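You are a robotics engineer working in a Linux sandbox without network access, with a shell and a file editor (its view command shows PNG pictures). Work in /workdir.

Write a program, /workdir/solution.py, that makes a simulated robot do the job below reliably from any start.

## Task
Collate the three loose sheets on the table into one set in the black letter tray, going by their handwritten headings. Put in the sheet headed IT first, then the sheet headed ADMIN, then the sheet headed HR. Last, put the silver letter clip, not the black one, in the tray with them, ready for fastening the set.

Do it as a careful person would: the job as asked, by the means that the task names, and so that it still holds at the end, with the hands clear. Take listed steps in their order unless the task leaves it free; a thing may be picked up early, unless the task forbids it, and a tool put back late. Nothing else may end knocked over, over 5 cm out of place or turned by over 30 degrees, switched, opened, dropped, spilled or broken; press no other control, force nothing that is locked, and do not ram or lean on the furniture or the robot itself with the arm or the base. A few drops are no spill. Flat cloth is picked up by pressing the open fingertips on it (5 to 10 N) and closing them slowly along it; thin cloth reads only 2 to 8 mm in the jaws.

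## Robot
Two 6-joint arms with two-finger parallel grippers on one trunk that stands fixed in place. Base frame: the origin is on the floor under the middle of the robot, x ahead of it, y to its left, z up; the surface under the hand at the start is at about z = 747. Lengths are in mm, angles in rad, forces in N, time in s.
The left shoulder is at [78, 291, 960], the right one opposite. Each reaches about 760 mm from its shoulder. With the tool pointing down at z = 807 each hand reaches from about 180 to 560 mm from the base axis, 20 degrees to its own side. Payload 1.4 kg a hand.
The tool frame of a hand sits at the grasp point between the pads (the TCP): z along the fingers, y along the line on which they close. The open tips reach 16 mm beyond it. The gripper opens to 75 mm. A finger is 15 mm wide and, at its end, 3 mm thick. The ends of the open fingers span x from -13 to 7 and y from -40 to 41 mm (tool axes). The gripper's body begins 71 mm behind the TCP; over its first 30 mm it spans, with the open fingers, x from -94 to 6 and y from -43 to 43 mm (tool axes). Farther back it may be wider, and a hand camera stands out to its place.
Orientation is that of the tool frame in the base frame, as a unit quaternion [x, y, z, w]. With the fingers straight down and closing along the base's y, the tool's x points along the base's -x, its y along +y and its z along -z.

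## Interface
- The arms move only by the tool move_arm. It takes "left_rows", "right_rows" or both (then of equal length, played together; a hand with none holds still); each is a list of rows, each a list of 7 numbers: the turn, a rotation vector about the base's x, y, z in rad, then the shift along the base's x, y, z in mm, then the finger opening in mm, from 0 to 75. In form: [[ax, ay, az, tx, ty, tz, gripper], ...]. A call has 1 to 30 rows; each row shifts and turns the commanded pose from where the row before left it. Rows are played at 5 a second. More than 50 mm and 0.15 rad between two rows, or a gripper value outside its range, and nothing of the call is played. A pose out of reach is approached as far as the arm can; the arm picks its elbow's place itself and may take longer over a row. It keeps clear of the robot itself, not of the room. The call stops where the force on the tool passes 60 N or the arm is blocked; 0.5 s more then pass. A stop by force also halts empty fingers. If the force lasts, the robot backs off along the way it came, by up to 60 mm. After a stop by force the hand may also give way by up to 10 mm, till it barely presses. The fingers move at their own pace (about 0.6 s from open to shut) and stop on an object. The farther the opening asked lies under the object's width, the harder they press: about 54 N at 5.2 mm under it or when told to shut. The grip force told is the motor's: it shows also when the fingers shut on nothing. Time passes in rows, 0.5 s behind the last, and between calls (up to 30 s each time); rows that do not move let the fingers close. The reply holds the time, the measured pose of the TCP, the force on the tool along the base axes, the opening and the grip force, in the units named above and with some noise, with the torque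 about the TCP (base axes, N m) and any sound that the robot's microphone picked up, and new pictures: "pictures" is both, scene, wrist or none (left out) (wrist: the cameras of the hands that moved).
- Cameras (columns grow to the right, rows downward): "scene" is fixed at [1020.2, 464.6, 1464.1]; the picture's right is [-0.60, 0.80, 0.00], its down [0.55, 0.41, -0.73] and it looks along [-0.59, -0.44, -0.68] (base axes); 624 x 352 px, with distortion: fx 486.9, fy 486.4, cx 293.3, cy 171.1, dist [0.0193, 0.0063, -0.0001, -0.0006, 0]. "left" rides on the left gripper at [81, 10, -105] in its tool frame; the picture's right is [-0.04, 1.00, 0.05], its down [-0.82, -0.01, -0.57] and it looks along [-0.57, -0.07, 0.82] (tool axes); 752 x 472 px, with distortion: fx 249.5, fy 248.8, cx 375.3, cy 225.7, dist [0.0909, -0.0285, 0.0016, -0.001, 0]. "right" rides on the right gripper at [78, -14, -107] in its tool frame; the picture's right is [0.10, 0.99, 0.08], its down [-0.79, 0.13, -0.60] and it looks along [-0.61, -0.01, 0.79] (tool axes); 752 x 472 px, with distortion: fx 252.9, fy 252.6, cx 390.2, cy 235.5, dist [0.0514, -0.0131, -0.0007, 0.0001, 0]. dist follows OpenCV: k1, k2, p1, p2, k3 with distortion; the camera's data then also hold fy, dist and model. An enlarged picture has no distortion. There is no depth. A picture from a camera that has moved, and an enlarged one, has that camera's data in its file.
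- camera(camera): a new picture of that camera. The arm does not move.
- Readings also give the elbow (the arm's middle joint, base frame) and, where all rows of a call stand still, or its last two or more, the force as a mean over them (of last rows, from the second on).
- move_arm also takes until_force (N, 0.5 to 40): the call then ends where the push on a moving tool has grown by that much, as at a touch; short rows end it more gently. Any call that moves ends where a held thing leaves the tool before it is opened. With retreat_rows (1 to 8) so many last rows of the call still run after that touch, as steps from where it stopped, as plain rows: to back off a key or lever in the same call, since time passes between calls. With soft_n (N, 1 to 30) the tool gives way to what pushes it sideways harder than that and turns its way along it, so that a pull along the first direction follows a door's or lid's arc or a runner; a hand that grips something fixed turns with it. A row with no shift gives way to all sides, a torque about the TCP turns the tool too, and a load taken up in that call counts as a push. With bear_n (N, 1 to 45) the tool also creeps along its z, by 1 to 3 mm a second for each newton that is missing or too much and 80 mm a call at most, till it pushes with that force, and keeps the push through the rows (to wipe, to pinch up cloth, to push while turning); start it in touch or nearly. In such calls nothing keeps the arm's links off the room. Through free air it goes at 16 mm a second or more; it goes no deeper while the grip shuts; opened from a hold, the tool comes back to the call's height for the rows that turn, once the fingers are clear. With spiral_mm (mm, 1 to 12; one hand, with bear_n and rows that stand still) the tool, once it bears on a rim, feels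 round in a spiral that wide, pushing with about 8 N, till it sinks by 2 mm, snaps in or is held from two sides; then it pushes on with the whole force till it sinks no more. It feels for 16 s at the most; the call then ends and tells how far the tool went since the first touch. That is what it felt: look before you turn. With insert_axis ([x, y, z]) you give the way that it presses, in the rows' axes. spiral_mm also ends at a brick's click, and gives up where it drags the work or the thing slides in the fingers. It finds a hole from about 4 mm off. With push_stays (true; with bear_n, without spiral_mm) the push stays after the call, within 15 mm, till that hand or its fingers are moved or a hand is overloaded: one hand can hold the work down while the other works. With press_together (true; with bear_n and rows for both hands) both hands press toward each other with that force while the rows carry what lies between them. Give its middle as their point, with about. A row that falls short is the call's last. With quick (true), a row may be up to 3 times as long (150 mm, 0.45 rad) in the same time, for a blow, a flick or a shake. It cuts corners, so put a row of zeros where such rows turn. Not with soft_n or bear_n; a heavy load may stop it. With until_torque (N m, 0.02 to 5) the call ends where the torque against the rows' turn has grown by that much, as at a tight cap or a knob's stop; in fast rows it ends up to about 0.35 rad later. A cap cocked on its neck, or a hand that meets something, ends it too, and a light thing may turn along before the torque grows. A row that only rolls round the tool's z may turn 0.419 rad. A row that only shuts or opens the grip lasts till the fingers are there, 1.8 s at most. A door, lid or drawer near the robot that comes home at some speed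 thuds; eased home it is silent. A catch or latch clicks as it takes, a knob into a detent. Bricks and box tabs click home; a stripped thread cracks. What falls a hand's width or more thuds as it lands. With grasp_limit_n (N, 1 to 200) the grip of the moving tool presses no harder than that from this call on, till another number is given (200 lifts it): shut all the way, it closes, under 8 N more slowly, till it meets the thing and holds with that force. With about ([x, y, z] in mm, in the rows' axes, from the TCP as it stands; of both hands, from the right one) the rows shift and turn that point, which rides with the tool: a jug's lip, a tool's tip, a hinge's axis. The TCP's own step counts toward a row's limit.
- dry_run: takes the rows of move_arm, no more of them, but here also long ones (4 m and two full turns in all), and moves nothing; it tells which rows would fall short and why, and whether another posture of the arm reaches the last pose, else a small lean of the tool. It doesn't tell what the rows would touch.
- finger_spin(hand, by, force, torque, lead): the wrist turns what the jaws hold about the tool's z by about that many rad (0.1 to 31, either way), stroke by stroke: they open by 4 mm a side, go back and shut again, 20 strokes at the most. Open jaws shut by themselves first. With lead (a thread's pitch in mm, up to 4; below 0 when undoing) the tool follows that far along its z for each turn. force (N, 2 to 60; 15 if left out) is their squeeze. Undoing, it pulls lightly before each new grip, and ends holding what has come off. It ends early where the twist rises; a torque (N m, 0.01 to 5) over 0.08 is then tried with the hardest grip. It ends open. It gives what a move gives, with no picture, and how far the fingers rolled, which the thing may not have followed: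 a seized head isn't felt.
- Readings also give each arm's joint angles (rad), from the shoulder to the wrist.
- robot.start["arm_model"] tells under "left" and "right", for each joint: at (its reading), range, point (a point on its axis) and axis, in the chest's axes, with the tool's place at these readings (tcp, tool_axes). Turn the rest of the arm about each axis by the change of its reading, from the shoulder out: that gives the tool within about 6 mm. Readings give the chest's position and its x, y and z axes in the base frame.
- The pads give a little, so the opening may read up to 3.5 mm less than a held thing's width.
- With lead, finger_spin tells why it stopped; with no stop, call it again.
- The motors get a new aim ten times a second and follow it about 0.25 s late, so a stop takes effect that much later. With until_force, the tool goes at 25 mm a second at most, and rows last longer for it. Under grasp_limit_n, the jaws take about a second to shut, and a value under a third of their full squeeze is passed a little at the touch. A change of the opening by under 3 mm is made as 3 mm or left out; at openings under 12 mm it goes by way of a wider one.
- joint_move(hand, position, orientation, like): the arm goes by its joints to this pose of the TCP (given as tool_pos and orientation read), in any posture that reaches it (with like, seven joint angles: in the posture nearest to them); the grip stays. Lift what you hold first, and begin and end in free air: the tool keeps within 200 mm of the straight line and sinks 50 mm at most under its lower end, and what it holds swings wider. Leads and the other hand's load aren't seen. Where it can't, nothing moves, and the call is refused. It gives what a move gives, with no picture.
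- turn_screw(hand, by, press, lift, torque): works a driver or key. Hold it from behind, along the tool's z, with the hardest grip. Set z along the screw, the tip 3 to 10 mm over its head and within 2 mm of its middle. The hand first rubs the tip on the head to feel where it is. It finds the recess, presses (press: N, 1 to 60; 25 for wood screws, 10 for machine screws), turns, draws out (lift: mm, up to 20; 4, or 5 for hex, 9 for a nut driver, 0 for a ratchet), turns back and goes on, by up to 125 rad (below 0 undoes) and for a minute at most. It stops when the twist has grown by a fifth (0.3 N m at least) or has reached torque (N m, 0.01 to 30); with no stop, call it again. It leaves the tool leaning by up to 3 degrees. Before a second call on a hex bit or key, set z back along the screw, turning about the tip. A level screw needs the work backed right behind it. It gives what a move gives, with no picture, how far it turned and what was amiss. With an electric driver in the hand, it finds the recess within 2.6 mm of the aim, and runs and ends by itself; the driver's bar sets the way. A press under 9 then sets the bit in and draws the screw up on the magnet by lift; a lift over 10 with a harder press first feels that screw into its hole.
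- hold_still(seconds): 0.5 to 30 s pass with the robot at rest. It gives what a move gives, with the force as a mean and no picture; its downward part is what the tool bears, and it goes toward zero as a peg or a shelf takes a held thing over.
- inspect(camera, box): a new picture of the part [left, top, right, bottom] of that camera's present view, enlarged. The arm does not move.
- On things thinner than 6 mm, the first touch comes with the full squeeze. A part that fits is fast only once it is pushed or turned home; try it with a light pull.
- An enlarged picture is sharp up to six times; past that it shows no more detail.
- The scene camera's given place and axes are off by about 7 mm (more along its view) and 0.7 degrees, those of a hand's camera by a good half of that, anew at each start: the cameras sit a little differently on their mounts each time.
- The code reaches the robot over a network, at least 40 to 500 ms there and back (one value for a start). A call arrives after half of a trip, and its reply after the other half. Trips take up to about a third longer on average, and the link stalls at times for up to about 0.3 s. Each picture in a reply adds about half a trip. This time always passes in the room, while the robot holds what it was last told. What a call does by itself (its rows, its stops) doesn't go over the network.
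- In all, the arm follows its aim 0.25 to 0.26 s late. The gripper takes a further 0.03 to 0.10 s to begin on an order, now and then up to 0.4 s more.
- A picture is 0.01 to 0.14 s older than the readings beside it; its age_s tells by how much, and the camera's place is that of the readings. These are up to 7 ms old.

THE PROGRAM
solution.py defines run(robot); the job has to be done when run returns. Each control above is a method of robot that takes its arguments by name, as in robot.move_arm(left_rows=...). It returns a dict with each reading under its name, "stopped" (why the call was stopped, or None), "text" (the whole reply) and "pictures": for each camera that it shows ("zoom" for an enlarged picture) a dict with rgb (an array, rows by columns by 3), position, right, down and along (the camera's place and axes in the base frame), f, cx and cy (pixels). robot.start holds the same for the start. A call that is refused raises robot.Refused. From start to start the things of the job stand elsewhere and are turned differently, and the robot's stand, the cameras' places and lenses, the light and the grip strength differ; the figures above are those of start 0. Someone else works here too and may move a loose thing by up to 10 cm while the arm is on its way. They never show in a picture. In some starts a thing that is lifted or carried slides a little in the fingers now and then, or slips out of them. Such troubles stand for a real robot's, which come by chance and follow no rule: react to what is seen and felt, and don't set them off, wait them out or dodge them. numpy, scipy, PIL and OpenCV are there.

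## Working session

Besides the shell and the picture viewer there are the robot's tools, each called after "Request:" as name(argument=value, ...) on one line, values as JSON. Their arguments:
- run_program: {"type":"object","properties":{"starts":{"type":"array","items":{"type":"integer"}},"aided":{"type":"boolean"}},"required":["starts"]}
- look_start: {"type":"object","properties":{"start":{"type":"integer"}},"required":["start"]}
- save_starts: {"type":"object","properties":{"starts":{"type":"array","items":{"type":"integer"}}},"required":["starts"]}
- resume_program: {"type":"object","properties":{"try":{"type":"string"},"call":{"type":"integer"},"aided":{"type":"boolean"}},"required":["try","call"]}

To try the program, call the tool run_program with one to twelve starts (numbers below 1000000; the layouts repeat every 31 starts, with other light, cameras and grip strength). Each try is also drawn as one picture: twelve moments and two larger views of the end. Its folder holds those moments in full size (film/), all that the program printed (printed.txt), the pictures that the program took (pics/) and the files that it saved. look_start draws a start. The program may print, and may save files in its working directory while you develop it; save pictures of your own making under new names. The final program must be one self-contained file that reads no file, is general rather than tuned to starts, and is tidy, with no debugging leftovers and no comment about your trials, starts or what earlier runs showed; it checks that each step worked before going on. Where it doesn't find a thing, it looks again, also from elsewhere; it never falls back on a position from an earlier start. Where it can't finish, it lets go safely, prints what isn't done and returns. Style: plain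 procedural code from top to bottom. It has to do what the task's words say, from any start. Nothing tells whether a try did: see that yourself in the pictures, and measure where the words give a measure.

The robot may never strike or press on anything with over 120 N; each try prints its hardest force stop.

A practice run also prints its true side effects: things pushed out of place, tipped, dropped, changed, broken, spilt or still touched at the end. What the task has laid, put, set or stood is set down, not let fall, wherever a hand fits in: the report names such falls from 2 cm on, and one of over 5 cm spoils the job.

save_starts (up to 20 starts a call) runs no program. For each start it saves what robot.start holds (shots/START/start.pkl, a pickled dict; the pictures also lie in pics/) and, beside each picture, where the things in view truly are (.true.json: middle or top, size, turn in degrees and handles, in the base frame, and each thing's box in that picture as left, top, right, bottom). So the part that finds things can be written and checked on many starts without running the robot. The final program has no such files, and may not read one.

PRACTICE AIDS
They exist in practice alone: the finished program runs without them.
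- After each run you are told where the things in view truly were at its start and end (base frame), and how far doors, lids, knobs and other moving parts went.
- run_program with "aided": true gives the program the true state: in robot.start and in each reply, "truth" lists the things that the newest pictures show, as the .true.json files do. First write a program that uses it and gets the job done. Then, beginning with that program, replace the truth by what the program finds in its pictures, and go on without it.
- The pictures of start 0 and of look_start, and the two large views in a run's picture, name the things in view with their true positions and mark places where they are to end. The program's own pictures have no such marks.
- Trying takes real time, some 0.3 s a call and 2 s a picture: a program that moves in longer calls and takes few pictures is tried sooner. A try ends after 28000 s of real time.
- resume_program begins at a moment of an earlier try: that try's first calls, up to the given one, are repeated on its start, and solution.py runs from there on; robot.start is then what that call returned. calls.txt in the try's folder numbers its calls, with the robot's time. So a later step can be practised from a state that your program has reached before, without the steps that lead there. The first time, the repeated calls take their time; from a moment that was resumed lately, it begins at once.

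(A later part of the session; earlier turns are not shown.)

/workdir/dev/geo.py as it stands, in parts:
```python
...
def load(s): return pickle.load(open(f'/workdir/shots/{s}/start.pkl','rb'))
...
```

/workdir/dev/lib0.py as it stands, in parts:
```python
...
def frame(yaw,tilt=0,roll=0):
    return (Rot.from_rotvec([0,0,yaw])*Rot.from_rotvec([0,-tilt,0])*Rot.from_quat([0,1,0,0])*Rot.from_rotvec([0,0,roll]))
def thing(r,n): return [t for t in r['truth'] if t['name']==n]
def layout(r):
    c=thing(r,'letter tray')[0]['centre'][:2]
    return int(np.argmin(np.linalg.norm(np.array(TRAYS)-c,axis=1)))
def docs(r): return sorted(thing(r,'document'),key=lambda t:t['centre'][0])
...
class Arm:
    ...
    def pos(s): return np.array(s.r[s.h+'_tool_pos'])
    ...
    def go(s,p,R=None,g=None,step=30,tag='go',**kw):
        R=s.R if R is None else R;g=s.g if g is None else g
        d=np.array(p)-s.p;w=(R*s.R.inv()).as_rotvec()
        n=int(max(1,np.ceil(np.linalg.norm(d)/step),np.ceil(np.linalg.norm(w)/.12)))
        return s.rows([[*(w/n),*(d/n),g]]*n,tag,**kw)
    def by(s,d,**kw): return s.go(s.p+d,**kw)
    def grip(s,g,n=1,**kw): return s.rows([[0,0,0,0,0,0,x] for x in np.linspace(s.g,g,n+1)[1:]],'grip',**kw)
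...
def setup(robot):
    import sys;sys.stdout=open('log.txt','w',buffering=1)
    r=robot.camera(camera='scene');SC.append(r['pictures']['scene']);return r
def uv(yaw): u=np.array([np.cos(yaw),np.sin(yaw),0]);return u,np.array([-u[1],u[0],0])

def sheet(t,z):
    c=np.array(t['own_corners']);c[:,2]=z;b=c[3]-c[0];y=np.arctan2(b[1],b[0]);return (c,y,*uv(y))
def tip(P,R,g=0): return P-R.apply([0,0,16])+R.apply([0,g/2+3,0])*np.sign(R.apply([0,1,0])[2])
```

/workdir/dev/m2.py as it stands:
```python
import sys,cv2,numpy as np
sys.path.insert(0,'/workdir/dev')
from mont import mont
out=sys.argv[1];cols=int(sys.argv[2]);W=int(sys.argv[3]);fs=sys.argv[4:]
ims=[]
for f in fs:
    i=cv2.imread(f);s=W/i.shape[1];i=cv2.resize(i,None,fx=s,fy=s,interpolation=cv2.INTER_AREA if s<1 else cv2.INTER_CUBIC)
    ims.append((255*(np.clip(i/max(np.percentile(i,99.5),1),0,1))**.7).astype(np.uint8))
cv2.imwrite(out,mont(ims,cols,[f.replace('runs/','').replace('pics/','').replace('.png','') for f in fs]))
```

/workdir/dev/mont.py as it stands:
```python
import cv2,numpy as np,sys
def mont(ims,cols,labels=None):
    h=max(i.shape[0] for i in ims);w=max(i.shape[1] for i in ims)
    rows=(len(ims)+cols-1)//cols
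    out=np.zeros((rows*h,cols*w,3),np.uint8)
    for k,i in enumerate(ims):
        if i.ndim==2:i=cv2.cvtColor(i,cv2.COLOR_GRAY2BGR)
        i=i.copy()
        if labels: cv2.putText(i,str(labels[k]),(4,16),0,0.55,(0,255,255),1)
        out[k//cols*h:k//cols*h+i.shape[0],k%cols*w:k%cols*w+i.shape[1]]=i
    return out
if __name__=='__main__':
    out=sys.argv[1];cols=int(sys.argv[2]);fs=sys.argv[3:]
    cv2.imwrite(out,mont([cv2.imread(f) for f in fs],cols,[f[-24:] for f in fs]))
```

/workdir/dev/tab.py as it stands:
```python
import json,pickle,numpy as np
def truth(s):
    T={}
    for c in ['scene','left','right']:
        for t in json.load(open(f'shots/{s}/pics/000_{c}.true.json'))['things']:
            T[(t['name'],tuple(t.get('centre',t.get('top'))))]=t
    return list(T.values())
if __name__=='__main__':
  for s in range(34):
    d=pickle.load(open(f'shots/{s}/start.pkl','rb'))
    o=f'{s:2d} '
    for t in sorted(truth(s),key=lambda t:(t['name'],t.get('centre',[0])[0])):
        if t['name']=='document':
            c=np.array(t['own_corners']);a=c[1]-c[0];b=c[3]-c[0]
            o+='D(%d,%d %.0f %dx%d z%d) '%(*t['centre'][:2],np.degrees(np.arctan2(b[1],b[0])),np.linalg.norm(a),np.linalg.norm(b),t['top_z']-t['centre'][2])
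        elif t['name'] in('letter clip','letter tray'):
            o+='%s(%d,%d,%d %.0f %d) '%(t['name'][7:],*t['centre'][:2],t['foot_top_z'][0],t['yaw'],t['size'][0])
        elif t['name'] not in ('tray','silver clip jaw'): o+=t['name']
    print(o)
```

View /workdir/start0/pics/000_scene.png

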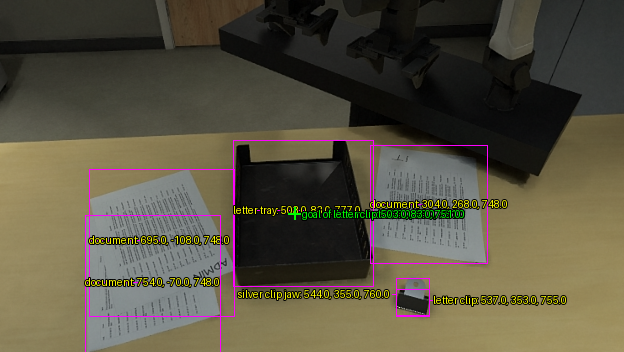

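```bash
cd /workdir && ls runs/008_start13 runs/008_start13/pics | head -80; cat runs/008_start13/log.txt | cut -c1-220; python3 dev/tab.py | head -31
```

```text
runs/008_start13:
calls.txt
film
film.png
log.txt
pics
printed.txt
solution.py

runs/008_start13/pics:
000_left.json
000_left.png
000_right.json
000_right.png
000_scene.json
000_scene.png
001_scene.json
001_scene.png
002_scene.json
002_scene.png
011_left.json
011_left.png
012_left.json
012_left.png
014_zoom.json
014_zoom.png
015_scene.json
015_scene.png
016_left.json
016_left.png
017_scene.json
017_scene.png
018_left.json
018_left.png
019_scene.json
019_scene.png
021_left.json
021_left.png
022_left.json
022_left.png
023_scene.json
023_scene.png
024_left.json
024_left.png
025_scene.json
025_scene.png
## start c [290.0, 302.0, 754.0] top 760.0 open 1.0 [[109, 319, 756], [213, 137, 756], [471, 284, 754], [367, 466, 760]]
l go [330 400 930] e [0.1 1.1 2.4] dr [ 0.5 -0.2  0.2] F [4 1 1] w 30.4 0.1 
l go [349 490 858] e [-0.2 -1.3  1.3] dr [ 0.9  0.  -0.2] F [-2 -5  2] w 30.4 0.0 
l go [349 490 788] e [-0.8 -0.6  6. ] dr [ 0.3  0.3 -0.1] F [-1 -2  2] w 30.4 0.1 
l go [349 490 783] e [-0.5 -1.2  5.9] dr [ 0.3  0.2 -0.2] F [0 0 1] w 30.4 0.0 
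l go [349 490 778] e [-0.4 -1.1  6. ] dr [ 0.5  0.1 -0.2] F [ 0 -3  2] w 30.4 0.1 
l go [349 490 773] e [-1.1 -1.4  6. ] dr [ 0.1  0.3 -0.1] F [-3 -4  2] w 30.4 0.1 
l go [349 490 768] e [-0.9 -1.   8.7] dr [-0.   0.4 -0. ] F [-2 -4  3] w 30.2 0.0 
l grip [349 490 768] e [-0.9 -1.   8.8] dr [-0.   0.4 -0. ] F [-3 -4  4] w 30.2 0.1 
l go [364 464 768] e [-4.  13.5  8.3] dr [0.7 0.1 1.6] F [-1 10  3] w 30.2 0.0 
## in1 c [290.0, 302.0, 754.0] top 760.0 open 1.0 [[109, 319, 756], [213, 137, 756], [471, 284, 754], [367, 466, 760]]
l go [366 443 768] e [-0.1 19.6  7.7] dr [ 1.9 -1.3  1.9] F [-1 10  3] w 30.2 0.0 
## in2 c [290.0, 302.0, 754.0] top 762.0 open 1.0 [[109, 319, 756], [213, 137, 756], [471, 284, 754], [367, 466, 762]]
l go [332 423 778] e [-0.2 -1.4 -1.2] dr [-1.   0.5  0.6] F [ 3  6 -4] w 30.4 0.1 
## in3 c [290.0, 302.0, 756.0] top 779.0 open 1.0 [[109, 319, 755], [213, 137, 756], [471, 284, 754], [367, 463, 779]]
l go [336 416 773] e [-2.6  1.  -1.3] dr [-0.4  0.1  0.1] F [0 3 0] w 1.5 53.9 
l grip [336 416 773] e [-2.6  1.  -1.3] dr [-0.4  0.1  0.1] F [1 3 0] w 1.5 54.3 
l go [336 416 873] e [-1.8 -1.7 -4.7] dr [-0.4  0.3  0.1] F [-1  1 -2] w 1.5 54.0 
## lift c [286.0, 335.0, 787.0] top 877.0 open 0.87 [[111, 387, 779], [187, 196, 757], [464, 299, 770], [372, 453, 877]]
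l go [ 405  455 1023] e [-32.9 -15.8 -66.6] dr [ 0.6 -0.3  0. ] F [-1 -3  0] w 1.5 53.7 
## lift c [312.0, 406.0, 856.0] top 969.0 open 0.46 [[144, 457, 899], [202, 326, 754], [484, 372, 808], [409, 480, 966]]
 0 D(304,268 25 210x296 z5) D(695,-108 62 208x297 z1) D(754,-70 55 210x297 z3) clip(537,353,747 109 50) tray(503,83,747 -49 236) 
 1 D(289,252 23 209x296 z6) D(667,-137 61 209x296 z4) D(728,-100 53 210x297 z3) clip(460,391,748 -91 50) tray(482,61,748 -51 246) 
 2 D(303,246 24 209x296 z6) D(688,-131 63 210x297 z5) D(746,-97 54 209x297 z3) clip(428,446,756 -2 50) tray(496,59,756 -50 274) 
 3 D(303,236 27 210x296 z5) D(707,-120 65 209x297 z3) D(766,-83 57 209x296 z4) clip(514,383,757 63 50) tray(509,59,757 -47 243) 
 4 D(268,273 31 209x296 z5) D(694,-61 69 209x297 z3) D(751,-17 61 210x297 z4) clip(571,375,760 -116 50) tray(485,109,760 -43 244) 
 5 D(269,263 31 210x297 z6) D(695,-72 68 210x296 z5) D(750,-29 60 209x296 z3) clip(493,405,753 136 50) tray(486,99,754 -44 260) 
 6 D(279,277 33 209x297 z5) D(722,-37 72 209x296 z4) D(775,10 63 210x297 z3) clip(471,417,755 67 50) tray(504,124,755 -41 246) 
 7 D(289,273 31 209x296 z6) D(716,-60 69 209x296 z5) D(772,-16 61 209x296 z4) clip(499,402,755 132 50) tray(506,110,755 -43 258) 
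 8 D(315,246 22 209x296 z5) D(689,-140 59 209x295 z13) D(752,-109 53 209x297 z4) clip(523,433,754 131 50) tray(507,54,754 -51 268) 
 9 D(274,261 32 209x296 z6) D(710,-56 71 209x296 z6) D(764,-11 63 209x296 z3) clip(401,473,754 163 50) tray(494,106,754 -41 276) 
10 D(340,202 22 209x296 z5) D(713,-189 61 210x296 z5) D(774,-156 52 210x297 z3) clip(537,319,752 -75 50) tray(531,8,752 -52 256) 
11 D(254,261 34 209x296 z6) D(704,-54 70 209x296 z1) D(752,-2 64 210x297 z4) clip(396,489,749 59 50) tray(480,110,749 -40 237) 
12 D(256,269 29 209x296 z6) D(671,-75 68 209x296 z6) D(726,-34 59 210x296 z3) clip(442,461,753 106 50) tray(464,99,753 -45 275) 
13 D(290,302 30 209x296 z6) D(711,-40 67 210x297 z1) D(767,3 60 209x296 z4) clip(536,541,754 164 50) tray(504,134,754 -44 236) 
14 D(297,263 26 209x296 z5) D(693,-102 63 210x296 z13) D(756,-63 56 209x296 z3) clip(549,386,753 -179 50) tray(501,84,753 -48 271) 
15 D(287,274 33 209x297 z5) D(728,-41 72 209x296 z5) D(780,9 63 210x296 z4) clip(554,477,740 35 50) tray(509,122,740 -41 266) 
16 D(261,286 36 209x296 z5) D(715,-11 74 209x297 z4) D(766,38 66 209x297 z3) clip(435,444,750 71 50) tray(491,141,750 -38 247) 
17 D(279,274 34 209x297 z5) D(727,-33 72 210x296 z1) D(779,15 64 209x296 z4) clip(450,491,755 170 50) tray(506,125,755 -40 235) 
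18 D(297,246 30 209x297 z6) D(718,-90 68 209x297 z3) D(776,-49 60 208x297 z3) clip(485,375,743 -47 50) tray(512,80,743 -44 243) 
19 D(328,214 24 209x296 z6) D(710,-160 60 209x294 z14) D(774,-128 54 209x296 z3) clip(637,373,752 162 50) tray(524,28,752 -50 267) 
20 D(247,276 33 209x296 z6) D(684,-46 70 210x297 z4) D(738,-1 62 209x297 z4) clip(530,378,747 46 50) tray(470,118,747 -42 261) 
21 D(258,316 33 210x297 z5) D(699,9 70 209x295 z16) D(753,50 63 210x296 z3) clip(367,502,757 56 50) tray(482,164,757 -41 268) 
22 D(290,239 33 210x296 z6) D(734,-74 72 210x297 z6) D(786,-31 63 210x296 z3) clip(475,396,759 -124 50) tray(515,84,759 -41 274) 
23 D(282,265 34 209x296 z5) D(727,-42 73 209x296 z8) D(778,0 64 210x296 z3) clip(561,405,743 116 50) tray(507,113,743 -41 254) 
24 D(242,255 29 210x296 z5) D(659,-83 66 209x297 z3) D(716,-48 59 209x297 z4) clip(541,354,754 130 50) tray(454,86,754 -45 242) 
25 D(323,259 22 209x296 z5) D(704,-128 62 209x296 z6) D(761,-97 53 209x297 z3) clip(506,444,743 59 50) tray(516,66,743 -51 273) 
26 D(264,290 33 210x296 z6) D(704,-28 70 210x296 z3) D(757,18 63 209x296 z4) clip(544,486,753 125 50) tray(487,135,753 -41 249) 
27 D(253,282 36 209x296 z5) D(708,-13 74 210x296 z4) D(760,36 66 210x297 z4) clip(481,433,757 -6 50) tray(484,138,757 -38 259) 
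28 D(267,287 31 209x297 z6) D(697,-35 66 209x296 z5) D(751,-1 61 209x296 z3) clip(549,477,745 76 50) tray(485,125,746 -43 257) 
29 D(297,225 23 210x297 z6) D(679,-148 57 209x295 z6) D(738,-124 53 210x296 z3) clip(431,407,746 174 50) tray(491,36,746 -51 269) 
30 D(270,264 34 209x296 z5) D(712,-45 73 209x296 z6) D(765,1 64 209x296 z3) clip(364,477,748 43 50) tray(493,112,748 -40 276) 
```

```bash
cd /workdir && R=runs/008_start13/pics; python3 dev/m2.py v/a.png 3 600 $R/000_left.png $R/011_left.png $R/018_left.png $R/022_left.png $R/023_scene.png $R/025_scene.png
```

```text
(no output)
```

View /workdir/v/a.png

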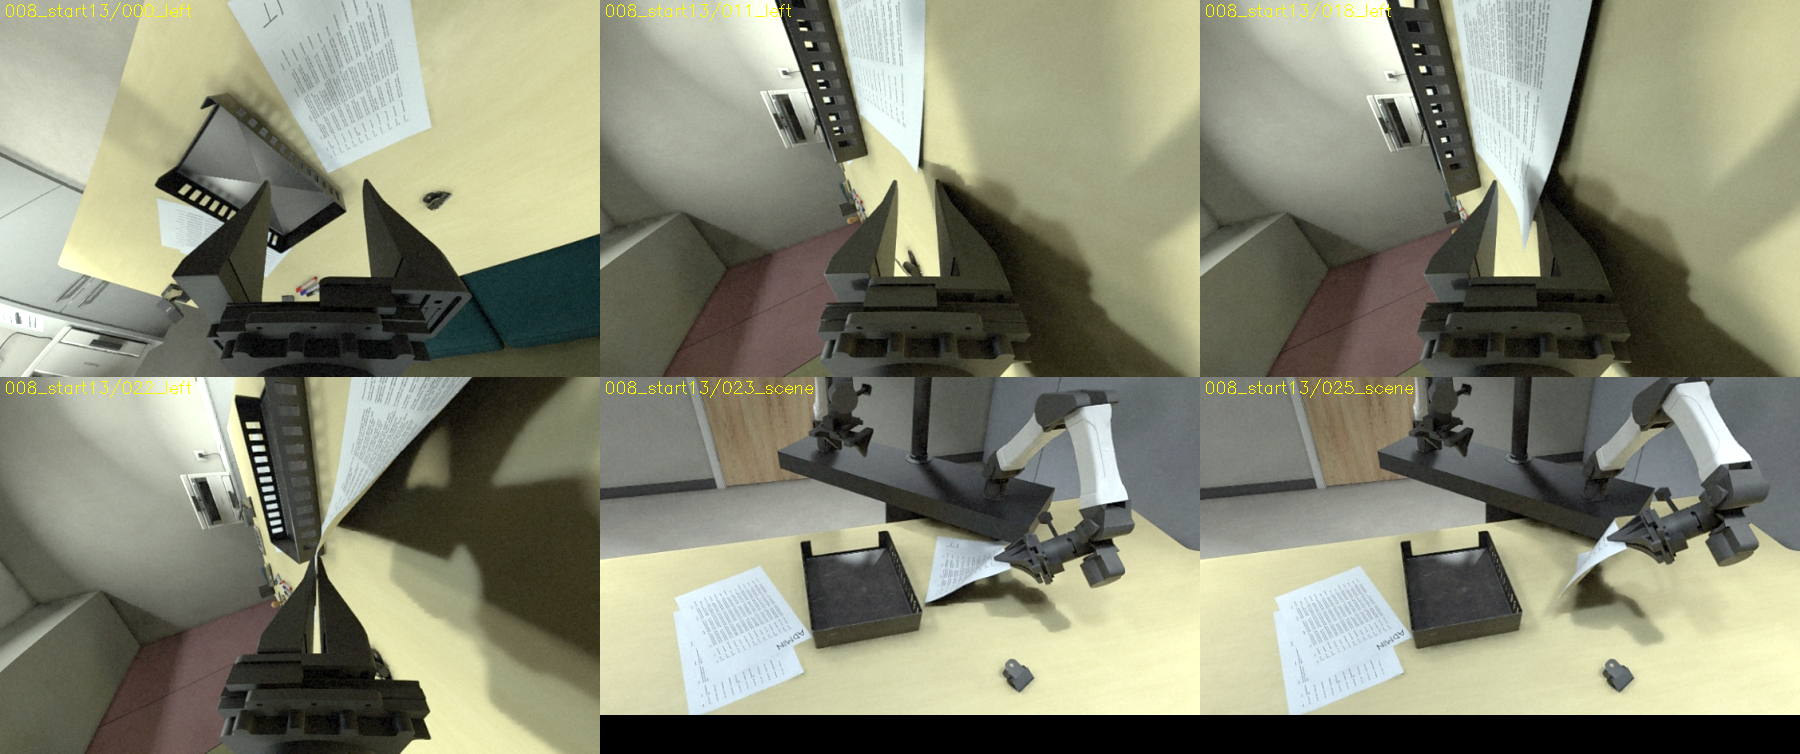

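```bash
cd /workdir && cat >> dev/lib0.py <<'EOF'

TF={}
def trayf(r):
    T=thing(r,'letter tray')[0];z=T['foot_top_z'][0];ty=np.radians(T['yaw']+90);n,m=uv(ty);C=np.array([*T['centre'][:2],z])
    TF.update(C=C,B=np.array([n,m,Z]),ty=ty,size=T['size']);return C,ty,n,m,z
def tf(P): return ((np.array(P)-TF['C'])@TF['B'].T).round().astype(int).tolist()
def settle(a,P,R=None,n=3,tol=1.5,zonly=False,**kw):
    a.go(P,R,**kw)
    for i in range(n):
        e=P-a.pos()
        if np.linalg.norm(e)<tol: break
        a.by(.8*e,tag='fix')
def touch(a,step=3,n=14):
    z0=a.pos()[2];k=0
    for i in range(n):
        a.by(-Z*step,tag='t');z=a.pos()[2]
        k=k+1 if z0-z<.35*step else 0
        z0=z
        if k and z-a.p[2]>8: break
    return z0
EOF
cat > /tmp/ik.py <<'EOF'
import sys;sys.path.insert(0,'dev')
from lib0 import *;from kin import *
for C,ty in(((531,8,752),38),((482,164,757),49),((454,86,754),45)):
  ty=np.radians(ty);n,m=uv(ty);C=np.array(C)
  for tilt in(0,.4,.7,1.05):
    o=[]
    for dn,dm,h in((100,250,300),(100,250,380),(100,-60,280),(100,-60,330),(30,-60,380),(100,-80,190),(100,80,50)):
        q,e,mg,_=ik('left',C+n*dn+m*dm+Z*h,frame(ty-1.57,tilt,-1.57));o.append('%3d/%.2f'%(e,mg))
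    print(C,tilt,*o)
EOF
python3 /tmp/ik.py; python3 -c "
import pickle;M=pickle.load(open('shots/0/start.pkl','rb'))['arm_model'];print(M['left'])"
```

```text
[531   8 752] 0  35/0.00  76/0.00 134/0.20 150/0.20 151/0.11 120/0.20  15/0.10
[531   8 752] 0.4   0/0.09  31/0.00  79/0.20  95/0.20  94/0.20  66/0.20   0/0.83
[531   8 752] 0.7   0/0.41   0/0.02  39/0.20  54/0.20  51/0.20  28/0.20   0/1.06
[531   8 752] 1.05   0/0.59   0/0.52   0/0.52   9/0.20   3/0.20   0/0.75   0/0.83
[482 164 757] 0  21/0.00  68/0.00  79/0.00  99/0.00 105/0.00  59/0.01   0/0.55
[482 164 757] 0.4   0/0.06  37/0.00  26/0.05  45/0.04  46/0.00   8/0.15   0/1.04
[482 164 757] 0.7   0/0.19  17/0.00   0/0.47   6/0.15   4/0.06   0/0.83   0/0.98
[482 164 757] 1.05   0/0.31   1/0.00   0/0.88   0/0.88   0/0.85   0/0.91   0/0.69
[454  86 754] 0  15/0.00  64/0.00  75/0.00  94/0.00 103/0.00  56/0.00   0/0.61
[454  86 754] 0.4   0/0.14  27/0.00  19/0.04  38/0.03  42/0.00   1/0.15   0/1.14
[454  86 754] 0.7   0/0.30   3/0.00   0/0.60   0/0.27   0/0.13   0/0.93   0/0.96
[454  86 754] 1.05   0/0.49   0/0.17   0/0.86   0/0.86   0/0.77   0/0.84   0/0.76
{'at': [0.46618, 0.1398, 0.0, 1.60151, 1.4001, 1.57795, 0.46147], 'range': [[-2.58309, 3.01942], [-1.53589, 2.05949], [0.0, 0.0], [0.03491, 3.05433], [-1.53589, 1.53589], [0.03491, 3.10669], [-2.05949, 2.05949]], 'point': [[60.0, 300.0, -40.9], [77.9, 291.0, 0.0], [77.9, 291.0, 0.0], [110.7, 274.4, 261.4], [335.5, 161.3, 278.9], [370.8, 143.6, 204.9], [335.6, 161.6, 169.6]], 'axis': [[0.0, 0.0, -1.0], [0.4495, 0.8933, 0.0], [0.0, 0.0, 0.0], [0.4495, 0.8933, 0.0], [0.4495, 0.8933, 0.0], [0.8933, -0.4495, 0.0001], [-0.0033, -0.0063, 1.0]], 'slides': [False, False, False, False, False, False, False], 'tcp': [292.1, 162.6, 38.5], 'tool_axes': [[-1.0, 0.0047, -0.0033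], [0.0047, 1.0, 0.0063], [0.0033, 0.0063, -1.0]]}
```

```bash
cd /workdir && cat dev/lib0.py - > solution.py <<'EOF'
def run(robot):
    r=setup(robot);k=layout(r);C,ty,n,m,z=trayf(r);print('tray',TF)
    last=[docs(r)[0]['centre']]
    def look(tag):
        r=robot.camera(camera='scene');C0=TF['C'];trayf(r)
        if np.linalg.norm(C0-TF['C'])>2: print('## TRAY MOVED',TF['C']-C0)
        d=docs(r)[0]
        print('##',tag,'tcp',tf(a.pos()),'NL,NR,FR,FL',tf(d['own_corners']),'top',d['top_z']-z,d['lies_open'])
        return r
    a=Arm(robot,'left');b=Arm(robot,'right');b.go([330,-330,1000],frame(-.1))
    c,y,u,v=sheet(docs(r)[0],z);E=c[3]-u*10;R=frame(y-1.57,1.05,-1.57);g=30
    a.go([330,400,930],frame(.4),g);a.go(tip(E+v*25,R,g)+Z*80,R);a.by(-Z*72)
    z0=touch(a);a.by(Z*(z0-a.p[2]-5))
    for i in range(4): a.by(-v*11,step=5)
    look('in2')
    a.by(-u*40+Z*8-v*10,step=5);look('in3')
    a.by(-v*8-Z*5,g=0,step=3);a.grip(0,2);look('grip')
    G=a.pos()-c.mean(0);gn,gm=G@u,G@v;print('grip in sheet',gn,gm)
    a.go(a.p+Z*120+u*30,step=20)
    R=frame(ty-1.57,1.1,-1.57)
    a.go(C+n*110+m*280+Z*300,R,step=20);look('lift');C=TF['C']
    a.go(C+n*gn+m*200+Z*370,R,step=20);a.grip(0,5);look('hang')
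    C=TF['C'];ty=TF['ty'];n,m=uv(ty)
    def at(dn,dm,h,t,dy=0): a.go(C+n*dn+m*dm+Z*h,frame(ty-1.57+dy,t,-1.57),step=15);look('at')
    if k in(13,0):
        for q in((30,-30,370,1.1),(30,-30,280,1.1),(50,0,200,1.0),(80,40,130,.9),(gn,gm-10,70,.7),(gn,gm-5,40,.5)): at(*q)
    else:
        for q in((-40,-90,370,1.2),(-40,-90,260,1.2),(0,-40,170,1.2),(50,20,120,1.1),(gn,gm-10,80,.9),(gn,gm-5,40,.6)): at(*q)
    a.grip(25,3,pictures='wrist');look('open');a.by(-a.R.apply([0,0,45]),step=8);look('out');a.by(Z*100+m*30,pictures='wrist');look('end')
EOF
```

```text
(no output)
```

Request:
run_program(starts=[13,0,25,26], aided=true)

```text
start 13: the program ran to its end; ended at 53 s after 46 calls; force stops 0; side effects: none; picture: runs/009_start13/film.png
truly, at the start (base frame, mm): document middle [290.0, 302.0, 754.0], its own corners [[109.0, 319.0, 756.0], [213.0, 137.0, 756.0], [471.0, 284.0, 754.0], [367.0, 466.0, 760.0]], 100% lying open; tray top [504.0, 134.0, 758.0], turned -44.0 degrees; document middle [711.0, -40.0, 755.0], its own corners [[557.0, -137.0, 755.0], [751.0, -218.0, 754.0], [866.0, 56.0, 755.0], [672.0, 137.0, 754.0]], 100% lying open; document middle [767.0, 3.0, 754.0], its own corners [[602.0, -72.0, 754.0], [783.0, -178.0, 756.0], [933.0, 79.0, 757.0], [752.0, 184.0, 758.0]], 100% lying open; letter clip middle [536.0, 541.0, 762.0], turned 164.0 degrees; letter tray middle [504.0, 134.0, 784.0], turned -44.0 degrees; silver clip jaw middle [538.0, 548.0, 767.0], turned to -0.0 degrees (shut 0.0, open 30.0)
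truly, at the end (base frame, mm): document middle [510.0, 130.0, 760.0], its own corners [[331.0, 98.0, 759.0], [481.0, -49.0, 760.0], [689.0, 163.0, 760.0], [537.0, 303.0, 787.0]], 100% lying open; tray top [504.0, 135.0, 758.0], turned -44.0 degrees; document middle [711.0, -40.0, 755.0], its own corners [[557.0, -137.0, 755.0], [751.0, -218.0, 754.0], [866.0, 56.0, 755.0], [672.0, 137.0, 754.0]], 100% lying open; document middle [767.0, 3.0, 754.0], its own corners [[602.0, -72.0, 754.0], [783.0, -178.0, 756.0], [933.0, 79.0, 757.0], [752.0, 184.0, 758.0]], 100% lying open; letter clip middle [536.0, 541.0, 762.0], turned 164.0 degrees; letter tray middle [504.0, 135.0, 784.0], turned -44.0 degrees; silver clip jaw middle [538.0, 548.0, 767.0], turned to -0.0 degrees (shut 0.0, open 30.0)
truly, parts that move: silver clip jaw turns from 0 (shut) to 30 (open) degrees: -0 at the start, -0 to -0 on the way, -0 at the end

start 0: the program ran to its end; ended at 50 s after 44 calls; force stops 0; side effects: none; picture: runs/009_start0/film.png
truly, at the start (base frame, mm): document middle [304.0, 268.0, 748.0], its own corners [[125.0, 301.0, 749.0], [213.0, 110.0, 750.0], [483.0, 235.0, 747.0], [394.0, 425.0, 753.0]], 100% lying open; tray top [503.0, 83.0, 751.0], turned -49.0 degrees; document middle [695.0, -108.0, 748.0], its own corners [[533.0, -191.0, 749.0], [718.0, -288.0, 747.0], [857.0, -26.0, 748.0], [671.0, 72.0, 747.0]], 100% lying open; document middle [754.0, -70.0, 748.0], its own corners [[582.0, -131.0, 747.0], [754.0, -252.0, 749.0], [925.0, -9.0, 750.0], [754.0, 112.0, 751.0]], 100% lying open; letter clip middle [537.0, 353.0, 755.0], turned 109.0 degrees; letter tray middle [503.0, 83.0, 777.0], turned -49.0 degrees; silver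 clip jaw middle [544.0, 355.0, 760.0], turned to -0.0 degrees (shut 0.0, open 30.0)
truly, at the end (base frame, mm): document middle [509.0, 80.0, 752.0], its own corners [[328.0, 61.0, 753.0], [467.0, -97.0, 753.0], [690.0, 100.0, 751.0], [551.0, 255.0, 769.0]], 100% lying open; tray top [503.0, 83.0, 751.0], turned -49.0 degrees; document middle [695.0, -108.0, 748.0], its own corners [[533.0, -191.0, 749.0], [718.0, -288.0, 747.0], [857.0, -26.0, 748.0], [671.0, 72.0, 747.0]], 100% lying open; document middle [754.0, -70.0, 748.0], its own corners [[582.0, -131.0, 747.0], [754.0, -252.0, 749.0], [925.0, -9.0, 750.0], [754.0, 112.0, 751.0]], 100% lying open; letter clip middle [537.0, 353.0, 755.0], turned 109.0 degrees; silver clip jaw middle [544.0, 355.0, 760.0], turned to -0.0 degrees (shut 0.0, open 30.0); letter tray middle [503.0, 83.0, 777.0], turned -49.0 degrees
truly, parts that move: silver clip jaw turns from 0 (shut) to 30 (open) degrees: -0 at the start, -0 to -0 on the way, -0 at the end

start 25: the program ran to its end; ended at 52 s after 48 calls; force stops 0; side effects: none; picture: runs/009_start25/film.png
truly, at the start (base frame, mm): document middle [323.0, 259.0, 744.0], its own corners [[146.0, 300.0, 745.0], [225.0, 106.0, 746.0], [500.0, 219.0, 748.0], [420.0, 413.0, 749.0]], 100% lying open; tray top [516.0, 66.0, 747.0], turned -51.0 degrees; document middle [704.0, -128.0, 744.0], its own corners [[542.0, -210.0, 745.0], [727.0, -309.0, 743.0], [866.0, -47.0, 744.0], [681.0, 52.0, 749.0]], 100% lying open; document middle [761.0, -97.0, 744.0], its own corners [[587.0, -151.0, 743.0], [754.0, -278.0, 745.0], [934.0, -43.0, 747.0], [768.0, 85.0, 747.0]], 100% lying open; letter clip middle [506.0, 444.0, 751.0], turned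 59.0 degrees; letter tray middle [516.0, 66.0, 778.0], turned -51.0 degrees; silver clip jaw middle [512.0, 440.0, 756.0], turned to -0.0 degrees (shut 0.0, open 30.0)
truly, at the end (base frame, mm): document middle [534.0, 61.0, 750.0], its own corners [[354.0, 40.0, 749.0], [494.0, -115.0, 752.0], [715.0, 83.0, 748.0], [573.0, 232.0, 775.0]], 100% lying open; tray top [516.0, 70.0, 747.0], turned -51.0 degrees; document middle [703.0, -126.0, 744.0], its own corners [[542.0, -211.0, 745.0], [729.0, -306.0, 743.0], [864.0, -42.0, 744.0], [677.0, 53.0, 749.0]], 100% lying open; document middle [761.0, -97.0, 744.0], its own corners [[587.0, -151.0, 743.0], [754.0, -278.0, 745.0], [934.0, -43.0, 747.0], [768.0, 85.0, 747.0]], 100% lying open; letter clip middle [506.0, 444.0, 751.0], turned 59.0 degrees; letter tray middle [516.0, 70.0, 778.0], turned -51.0 degrees; silver clip jaw middle [512.0, 440.0, 756.0], turned to -0.0 degrees (shut 0.0, open 30.0)
truly, parts that move: silver clip jaw turns from 0 (shut) to 30 (open) degrees: -0 at the start, -0 to -0 on the way, -0 at the end

start 26: the program ran to its end; ended at 62 s after 45 calls; force stops 0; side effects: none; picture: runs/009_start26/film.png
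truly, at the start (base frame, mm): document middle [264.0, 290.0, 753.0], its own corners [[83.0, 298.0, 755.0], [197.0, 121.0, 755.0], [446.0, 282.0, 753.0], [332.0, 458.0, 759.0]], 100% lying open; tray top [487.0, 135.0, 757.0], turned -41.0 degrees; document middle [704.0, -28.0, 754.0], its own corners [[555.0, -132.0, 754.0], [753.0, -203.0, 753.0], [852.0, 77.0, 754.0], [655.0, 147.0, 757.0]], 100% lying open; document middle [757.0, 18.0, 753.0], its own corners [[596.0, -66.0, 753.0], [782.0, -162.0, 755.0], [918.0, 102.0, 756.0], [732.0, 198.0, 757.0]], 100% lying open; letter clip middle [544.0, 486.0, 761.0], turned 125.0 degrees; letter tray middle [487.0, 135.0, 785.0], turned -41.0 degrees; silver clip jaw middle [550.0, 490.0, 766.0], turned to -0.0 degrees (shut 0.0, open 30.0)
truly, at the end (base frame, mm): document middle [494.0, 122.0, 758.0], its own corners [[317.0, 80.0, 758.0], [475.0, -59.0, 759.0], [671.0, 165.0, 757.0], [513.0, 302.0, 769.0]], 100% lying open; tray top [487.0, 135.0, 757.0], turned -41.0 degrees; document middle [704.0, -28.0, 754.0], its own corners [[555.0, -132.0, 754.0], [753.0, -203.0, 753.0], [852.0, 77.0, 754.0], [655.0, 147.0, 757.0]], 100% lying open; document middle [757.0, 18.0, 753.0], its own corners [[596.0, -66.0, 753.0], [782.0, -162.0, 755.0], [918.0, 102.0, 756.0], [732.0, 198.0, 757.0]], 100% lying open; letter clip middle [544.0, 486.0, 761.0], turned 125.0 degrees; letter tray middle [487.0, 135.0, 785.0], turned -41.0 degrees; silver clip jaw middle [550.0, 490.0, 766.0], turned to -0.0 degrees (shut 0.0, open 30.0)
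truly, parts that move: silver clip jaw turns from 0 (shut) to 30 (open) degrees: -0 at the start, -0 to -0 on the way, -0 at the end
```

```bash
cd /workdir && cat runs/009_start13/log.txt | cut -c1-150; for s in 0 25 26; do echo == $s; grep -E '##|grip in' runs/009_start$s/log.txt | sed 's/NL,NR,FR,FL//'; done; R=runs/009_start13/pics; python3 dev/m2.py v/a.png 3 600 $(ls $R/*scene.png | tail -11) $(ls $R/*left.png | tail -1)
```

```text
tray {'C': array([504., 134., 754.]), 'B': array([[ 0.7,  0.7,  0. ],
       [-0.7,  0.7,  0. ],
       [ 0. ,  0. ,  1. ]]), 'ty': np.float64(0.8028514559173916), 'size': [236.0, 319.0, 60.0]}
r go [ 330 -330 1000] e [-1.6  0.2  0.1] dr [-0.6 -0.3 -0. ] F [-1  0 -1] w 75.0 0.0 
l go [330 400 930] e [0.3 2.1 3.2] dr [ 0.6 -0.6  0.3] F [0 0 2] w 30.8 0.0 
l go [343 487 858] e [-1.1  0.3  0.7] dr [ 0.8 -0.1 -0. ] F [-1 -4  2] w 30.8 0.1 
l go [343 487 786] e [-1.1 -0.1  3.6] dr [ 0.4  0.4 -0.2] F [-2 -3  3] w 30.8 0.0 
l t [343 487 783] e [-0.8 -0.5  3.7] dr [ 0.4  0.3 -0.3] F [-2 -2  1] w 30.8 0.1 
l t [343 487 780] e [-1.3 -0.4  4.9] dr [ 0.1  0.4 -0.2] F [-2 -4  2] w 30.8 0.1 
l t [343 487 777] e [-0.8 -0.2  5. ] dr [ 0.1  0.4 -0.2] F [-2 -4  2] w 30.8 0.0 
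l t [343 487 774] e [-1.4 -0.2  4.3] dr [ 0.1  0.4 -0.2] F [-2 -4  2] w 30.8 0.1 
l t [343 487 771] e [-1.6 -0.1  5.9] dr [ 0.   0.6 -0.1] F [-2 -4  4] w 30.6 0.1 
l t [343 487 768] e [-1.3 -0.5  8.9] dr [-0.1  0.5 -0.2] F [-3 -3  4] w 30.6 0.1 
l go [343 487 772] e [-0.9 -0.9  5.4] dr [-0.   0.5 -0.3] F [-1  3  1] w 30.6 0.0 
l go [349 477 772] e [-5.2  7.5  5.2] dr [0.4 0.9 0.4] F [-1  8  2] w 30.6 0.1 
l go [354 468 772] e [-4.2 10.4  4.8] dr [0.6 0.4 1. ] F [-2  7  2] w 30.6 0.1 
l go [360 458 772] e [-2.1 10.5  4.4] dr [0.5 0.2 1. ] F [-1  8  2] w 30.6 0.1 
l go [365 449 772] e [-2.7 11.4  4.2] dr [0.6 0.2 1. ] F [-1  7  3] w 30.6 0.1 
## in2 tcp [136, 328, 22] NL,NR,FR,FL [[-141, 413, 2], [-200, 211, 2], [85, 128, 0], [144, 329, 8]] top 8.0 1.0
l go [335 420 780] e [-1.8  0.2 -0.2] dr [-1.   0.8  0.5] F [ 2  5 -4] w 30.8 0.0 
## in3 tcp [88, 322, 25] NL,NR,FR,FL [[-141, 413, 1], [-200, 211, 2], [85, 128, 0], [140, 326, 29]] top 29.0 1.0
l go [339 413 775] e [-2.9  0.  -1.6] dr [-0.4  0.9 -0.1] F [ 0  3 -1] w 1.5 53.9 
l grip [339 413 775] e [-2.9  0.1 -1.6] dr [-0.4  0.9 -0.1] F [-1  2  0] w 1.5 53.8 
## grip tcp [85, 315, 19] NL,NR,FR,FL [[-144, 405, 7], [-204, 204, 2], [80, 117, 0], [138, 315, 27]] top 28.0 1.0
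grip in sheet 95.84784361289732 74.2929396023443
l go [365 428 894] e [-4.3  1.2 -4.6] dr [-0.2  1.  -0.3] F [-2 -1 -3] w 1.5 54.3 
l go [ 379  408 1054] e [ 0.2  1.5 -5.3] dr [ 0.3  0.8 -0.2] F [ 0  4 -2] w 1.5 53.8 
## lift tcp [111, 281, 295] NL,NR,FR,FL [[-92, 356, 179], [-113, 155, 123], [126, 93, 286], [160, 298, 306]] top 306.0 0.85
l go [ 427  342 1124] e [-0.   0.1 -4.9] dr [-0.3  0.7 -0.2] F [ 1  1 -3] w 1.5 53.9 
l grip [ 427  342 1124] e [-0.2 -0.2 -4.4] dr [-0.4  0.8 -0.3] F [ 0  0 -1] w 1.5 54.1 
## hang tcp [96, 200, 366] NL,NR,FR,FL [[-103, 280, 244], [-130, 79, 193], [101, 13, 364], [144, 217, 377]] top 377.0 0.85
l go [ 546  135 1124] e [-3.2  1.5 -0.4] dr [ 0.4  0.4 -0.3] F [-5  0 -3] w 1.5 54.3 
## at tcp [29, -27, 370] NL,NR,FR,FL [[-172, 56, 252], [-199, -144, 195], [35, -213, 361], [76, -10, 381]] top 381.0 0.85
l go [ 546  135 1034] e [-0.5  0.6  6.5] dr [ 0.3 -0.6 -0.3] F [0 1 2] w 1.5 54.3 
## at tcp [30, -29, 286] NL,NR,FR,FL [[-164, 54, 159], [-193, -146, 106], [32, -216, 285], [78, -13, 298]] top 298.0 0.83
l go [539 170 954] e [ 1.1 -1.3  7.3] dr [ 0.2 -0.6 -0.1] F [0 0 3] w 1.5 53.9 
## at tcp [50, -2, 207] NL,NR,FR,FL [[-163, 81, 108], [-192, -117, 51], [67, -189, 171], [96, 13, 220]] top 220.0 0.88
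l go [531 219 884] e [ 2.4 -0.2  5.9] dr [ 0.3 -1.3 -0.1] F [-1 -2  2] w 1.5 54.6 
## at tcp [81, 38, 136] NL,NR,FR,FL [[-137, 116, 58], [-171, -73, 12], [101, -144, 93], [127, 51, 150]] top 150.0 0.91
l go [524 248 824] e [ 2.6 -3.   6.5] dr [-0.8 -1.1 -0.3] F [-4  0  2] w 1.5 53.8 
## at tcp [95, 60, 76] NL,NR,FR,FL [[-144, 116, 41], [-161, -88, 13], [134, -113, 4], [143, 71, 92]] top 92.0 0.96
l go [521 251 794] e [2.8 0.4 5.8] dr [-0.8 -0.6 -0. ] F [-8  0  1] w 1.5 53.9 
## at tcp [98, 68, 46] NL,NR,FR,FL [[-137, 106, 21], [-147, -103, 35], [150, -108, 36], [147, 78, 61]] top 61.0 0.97
l grip [521 251 794] e [1.1 1.4 4.4] dr [-0.2 -0.3  0.1] F [-2  1  1] w 25.3 0.1 
## open tcp [98, 70, 44] NL,NR,FR,FL [[-146, 99, 8], [-148, -111, 6], [150, -112, 4], [139, 82, 65]] top 65.0 1.0
l go [505 266 833] e [ 2.2  0.7 -4.6] dr [0.2 0.4 0.4] F [4 0 0] w 25.3 0.0 
## out tcp [97, 89, 75] NL,NR,FR,FL [[-147, 99, 5], [-148, -111, 6], [149, -114, 6], [144, 93, 33]] top 33.0 1.0
l go [484 287 933] e [-1.1  1.2 -6.3] dr [0.2 1.2 0.3] F [ 4 -1 -2] w 25.3 0.2 
## end tcp [95, 122, 173] NL,NR,FR,FL [[-147, 99, 5], [-148, -111, 6], [149, -114, 6], [144, 93, 33]] top 33.0 1.0
== 0
## in2 tcp [134, 329, 29]  [[-142, 413, 2], [-201, 211, 3], [85, 128, 0], [142, 330, 8]] top 8.0 1.0
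## in3 tcp [85, 321, 30]  [[-143, 412, 2], [-201, 211, 3], [85, 128, 0], [139, 327, 28]] top 28.0 1.0
## grip tcp [83, 315, 26]  [[-146, 402, 7], [-204, 201, 2], [82, 120, 0], [136, 316, 30]] top 30.0 1.0
grip in sheet 94.94105241156595 74.22157076608039
## lift tcp [111, 284, 294]  [[-101, 363, 198], [-98, 186, 86], [140, 103, 239], [161, 301, 304]] top 304.0 0.77
## hang tcp [95, 202, 364]  [[-109, 287, 264], [-112, 109, 154], [116, 19, 318], [146, 218, 375]] top 375.0 0.75
## at tcp [30, -26, 372]  [[-175, 56, 271], [-175, -122, 162], [49, -212, 331], [78, -12, 386]] top 386.0 0.75
## at tcp [30, -28, 285]  [[-172, 55, 182], [-172, -123, 73], [48, -214, 246], [79, -14, 300]] top 300.0 0.74
## at tcp [49, 0, 206]  [[-177, 62, 132], [-184, -131, 57], [93, -179, 135], [96, 12, 222]] top 222.0 0.84
## at tcp [80, 38, 136]  [[-129, 115, 42], [-164, -82, 17], [116, -145, 85], [128, 49, 153]] top 153.0 0.88
## at tcp [93, 63, 75]  [[-148, 94, 35], [-147, -112, 6], [150, -113, 9], [142, 72, 91]] top 91.0 0.97
## at tcp [96, 68, 45]  [[-135, 96, 16], [-137, -112, 29], [155, -105, 49], [148, 78, 62]] top 62.0 0.99
## open tcp [96, 69, 44]  [[-145, 98, 9], [-145, -111, 6], [152, -111, 13], [143, 82, 66]] top 66.0 1.0
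## out tcp [95, 90, 75]  [[-147, 98, 6], [-145, -112, 6], [152, -110, 4], [149, 98, 22]] top 22.0 1.0
## end tcp [94, 122, 170]  [[-147, 98, 6], [-145, -112, 6], [152, -110, 4], [149, 98, 22]] top 22.0 1.0
== 25
## in2 tcp [139, 333, 19]  [[-140, 415, 2], [-201, 214, 3], [84, 129, 5], [143, 329, 11]] top 11.0 1.0
## in3 tcp [94, 323, 19]  [[-141, 415, 2], [-201, 214, 3], [84, 129, 5], [140, 327, 30]] top 30.0 1.0
## grip tcp [86, 315, 14]  [[-152, 394, 26], [-204, 193, 2], [80, 131, 35], [135, 316, 29]] top 35.0 1.0
grip in sheet 97.4716898111709 73.5969577180666
## lift tcp [112, 284, 294]  [[-71, 376, 155], [-91, 182, 81], [120, 100, 268], [156, 301, 302]] top 305.0 0.76
## hang tcp [97, 202, 363]  [[-78, 303, 216], [-102, 109, 141], [99, 21, 335], [142, 220, 367]] top 371.0 0.73
## at tcp [-41, -86, 371]  [[-210, 6, 203], [-227, -192, 137], [-29, -266, 339], [8, -65, 365]] top 366.0 0.73
## at tcp [-41, -88, 266]  [[-203, 5, 93], [-225, -194, 31], [-30, -268, 237], [8, -66, 261]] top 261.0 0.71
## at tcp [0, -43, 178]  [[-233, 7, 94], [-237, -197, 43], [56, -212, 87], [47, -21, 174]] top 175.0 0.95
## at tcp [49, 19, 127]  [[-197, 38, 78], [-190, -171, 72], [106, -158, 66], [94, 40, 125]] top 127.0 1.0
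## at tcp [95, 61, 87]  [[-142, 97, 17], [-144, -111, 7], [152, -105, 5], [137, 81, 93]] top 97.0 0.97
## at tcp [97, 64, 52]  [[-139, 70, 28], [-112, -131, 34], [177, -91, 5], [141, 82, 65]] top 66.0 0.96
## TRAY MOVED [0. 4. 0.]
## open tcp [100, 56, 57]  [[-144, 77, 7], [-131, -131, 18], [165, -113, 6], [136, 76, 82]] top 82.0 1.0
## out tcp [95, 89, 74]  [[-145, 79, 6], [-134, -130, 9], [163, -115, 5], [146, 90, 32]] top 32.0 1.0
## end tcp [95, 120, 169]  [[-145, 79, 6], [-134, -130, 9], [163, -115, 5], [146, 90, 32]] top 32.0 1.0
== 26
## in2 tcp [134, 324, 24]  [[-142, 412, 2], [-201, 210, 2], [84, 127, 0], [142, 329, 6]] top 6.0 1.0
## in3 tcp [87, 318, 28]  [[-143, 411, 1], [-201, 210, 2], [84, 127, 0], [139, 326, 27]] top 27.0 1.0
## grip tcp [84, 312, 21]  [[-146, 404, 5], [-206, 203, 2], [79, 121, 0], [136, 317, 28]] top 28.0 1.0
grip in sheet 96.21904759114983 72.78748093355097
## lift tcp [110, 281, 293]  [[-88, 368, 171], [-111, 170, 107], [119, 95, 278], [158, 299, 307]] top 307.0 0.83
## hang tcp [95, 200, 364]  [[-104, 291, 245], [-134, 92, 186], [94, 15, 359], [139, 218, 380]] top 380.0 0.84
## at tcp [-40, -87, 366]  [[-241, 0, 240], [-278, -202, 198], [-55, -272, 379], [-1, -71, 381]] top 381.0 0.84
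## at tcp [-39, -91, 265]  [[-238, -5, 136], [-274, -208, 95], [-55, -275, 282], [1, -74, 281]] top 282.0 0.83
## at tcp [1, -43, 173]  [[-213, 36, 63], [-245, -166, 22], [-2, -231, 178], [40, -26, 190]] top 190.0 0.89
## at tcp [52, 17, 125]  [[-160, 99, 16], [-214, -87, 70], [62, -172, 109], [91, 33, 143]] top 143.0 0.93
## at tcp [94, 60, 83]  [[-149, 121, 47], [-171, -78, 14], [122, -115, 10], [136, 73, 101]] top 101.0 0.96
## at tcp [96, 66, 45]  [[-146, 108, 15], [-160, -101, 7], [135, -117, 32], [142, 78, 61]] top 61.0 1.0
## open tcp [97, 67, 44]  [[-153, 92, 5], [-154, -118, 6], [143, -119, 4], [133, 76, 63]] top 63.0 1.0
## out tcp [98, 91, 73]  [[-153, 92, 5], [-154, -118, 6], [143, -119, 4], [143, 90, 16]] top 16.0 1.0
## end tcp [95, 123, 170]  [[-153, 92, 5], [-154, -118, 6], [143, -119, 4], [143, 90, 16]] top 16.0 1.0
```

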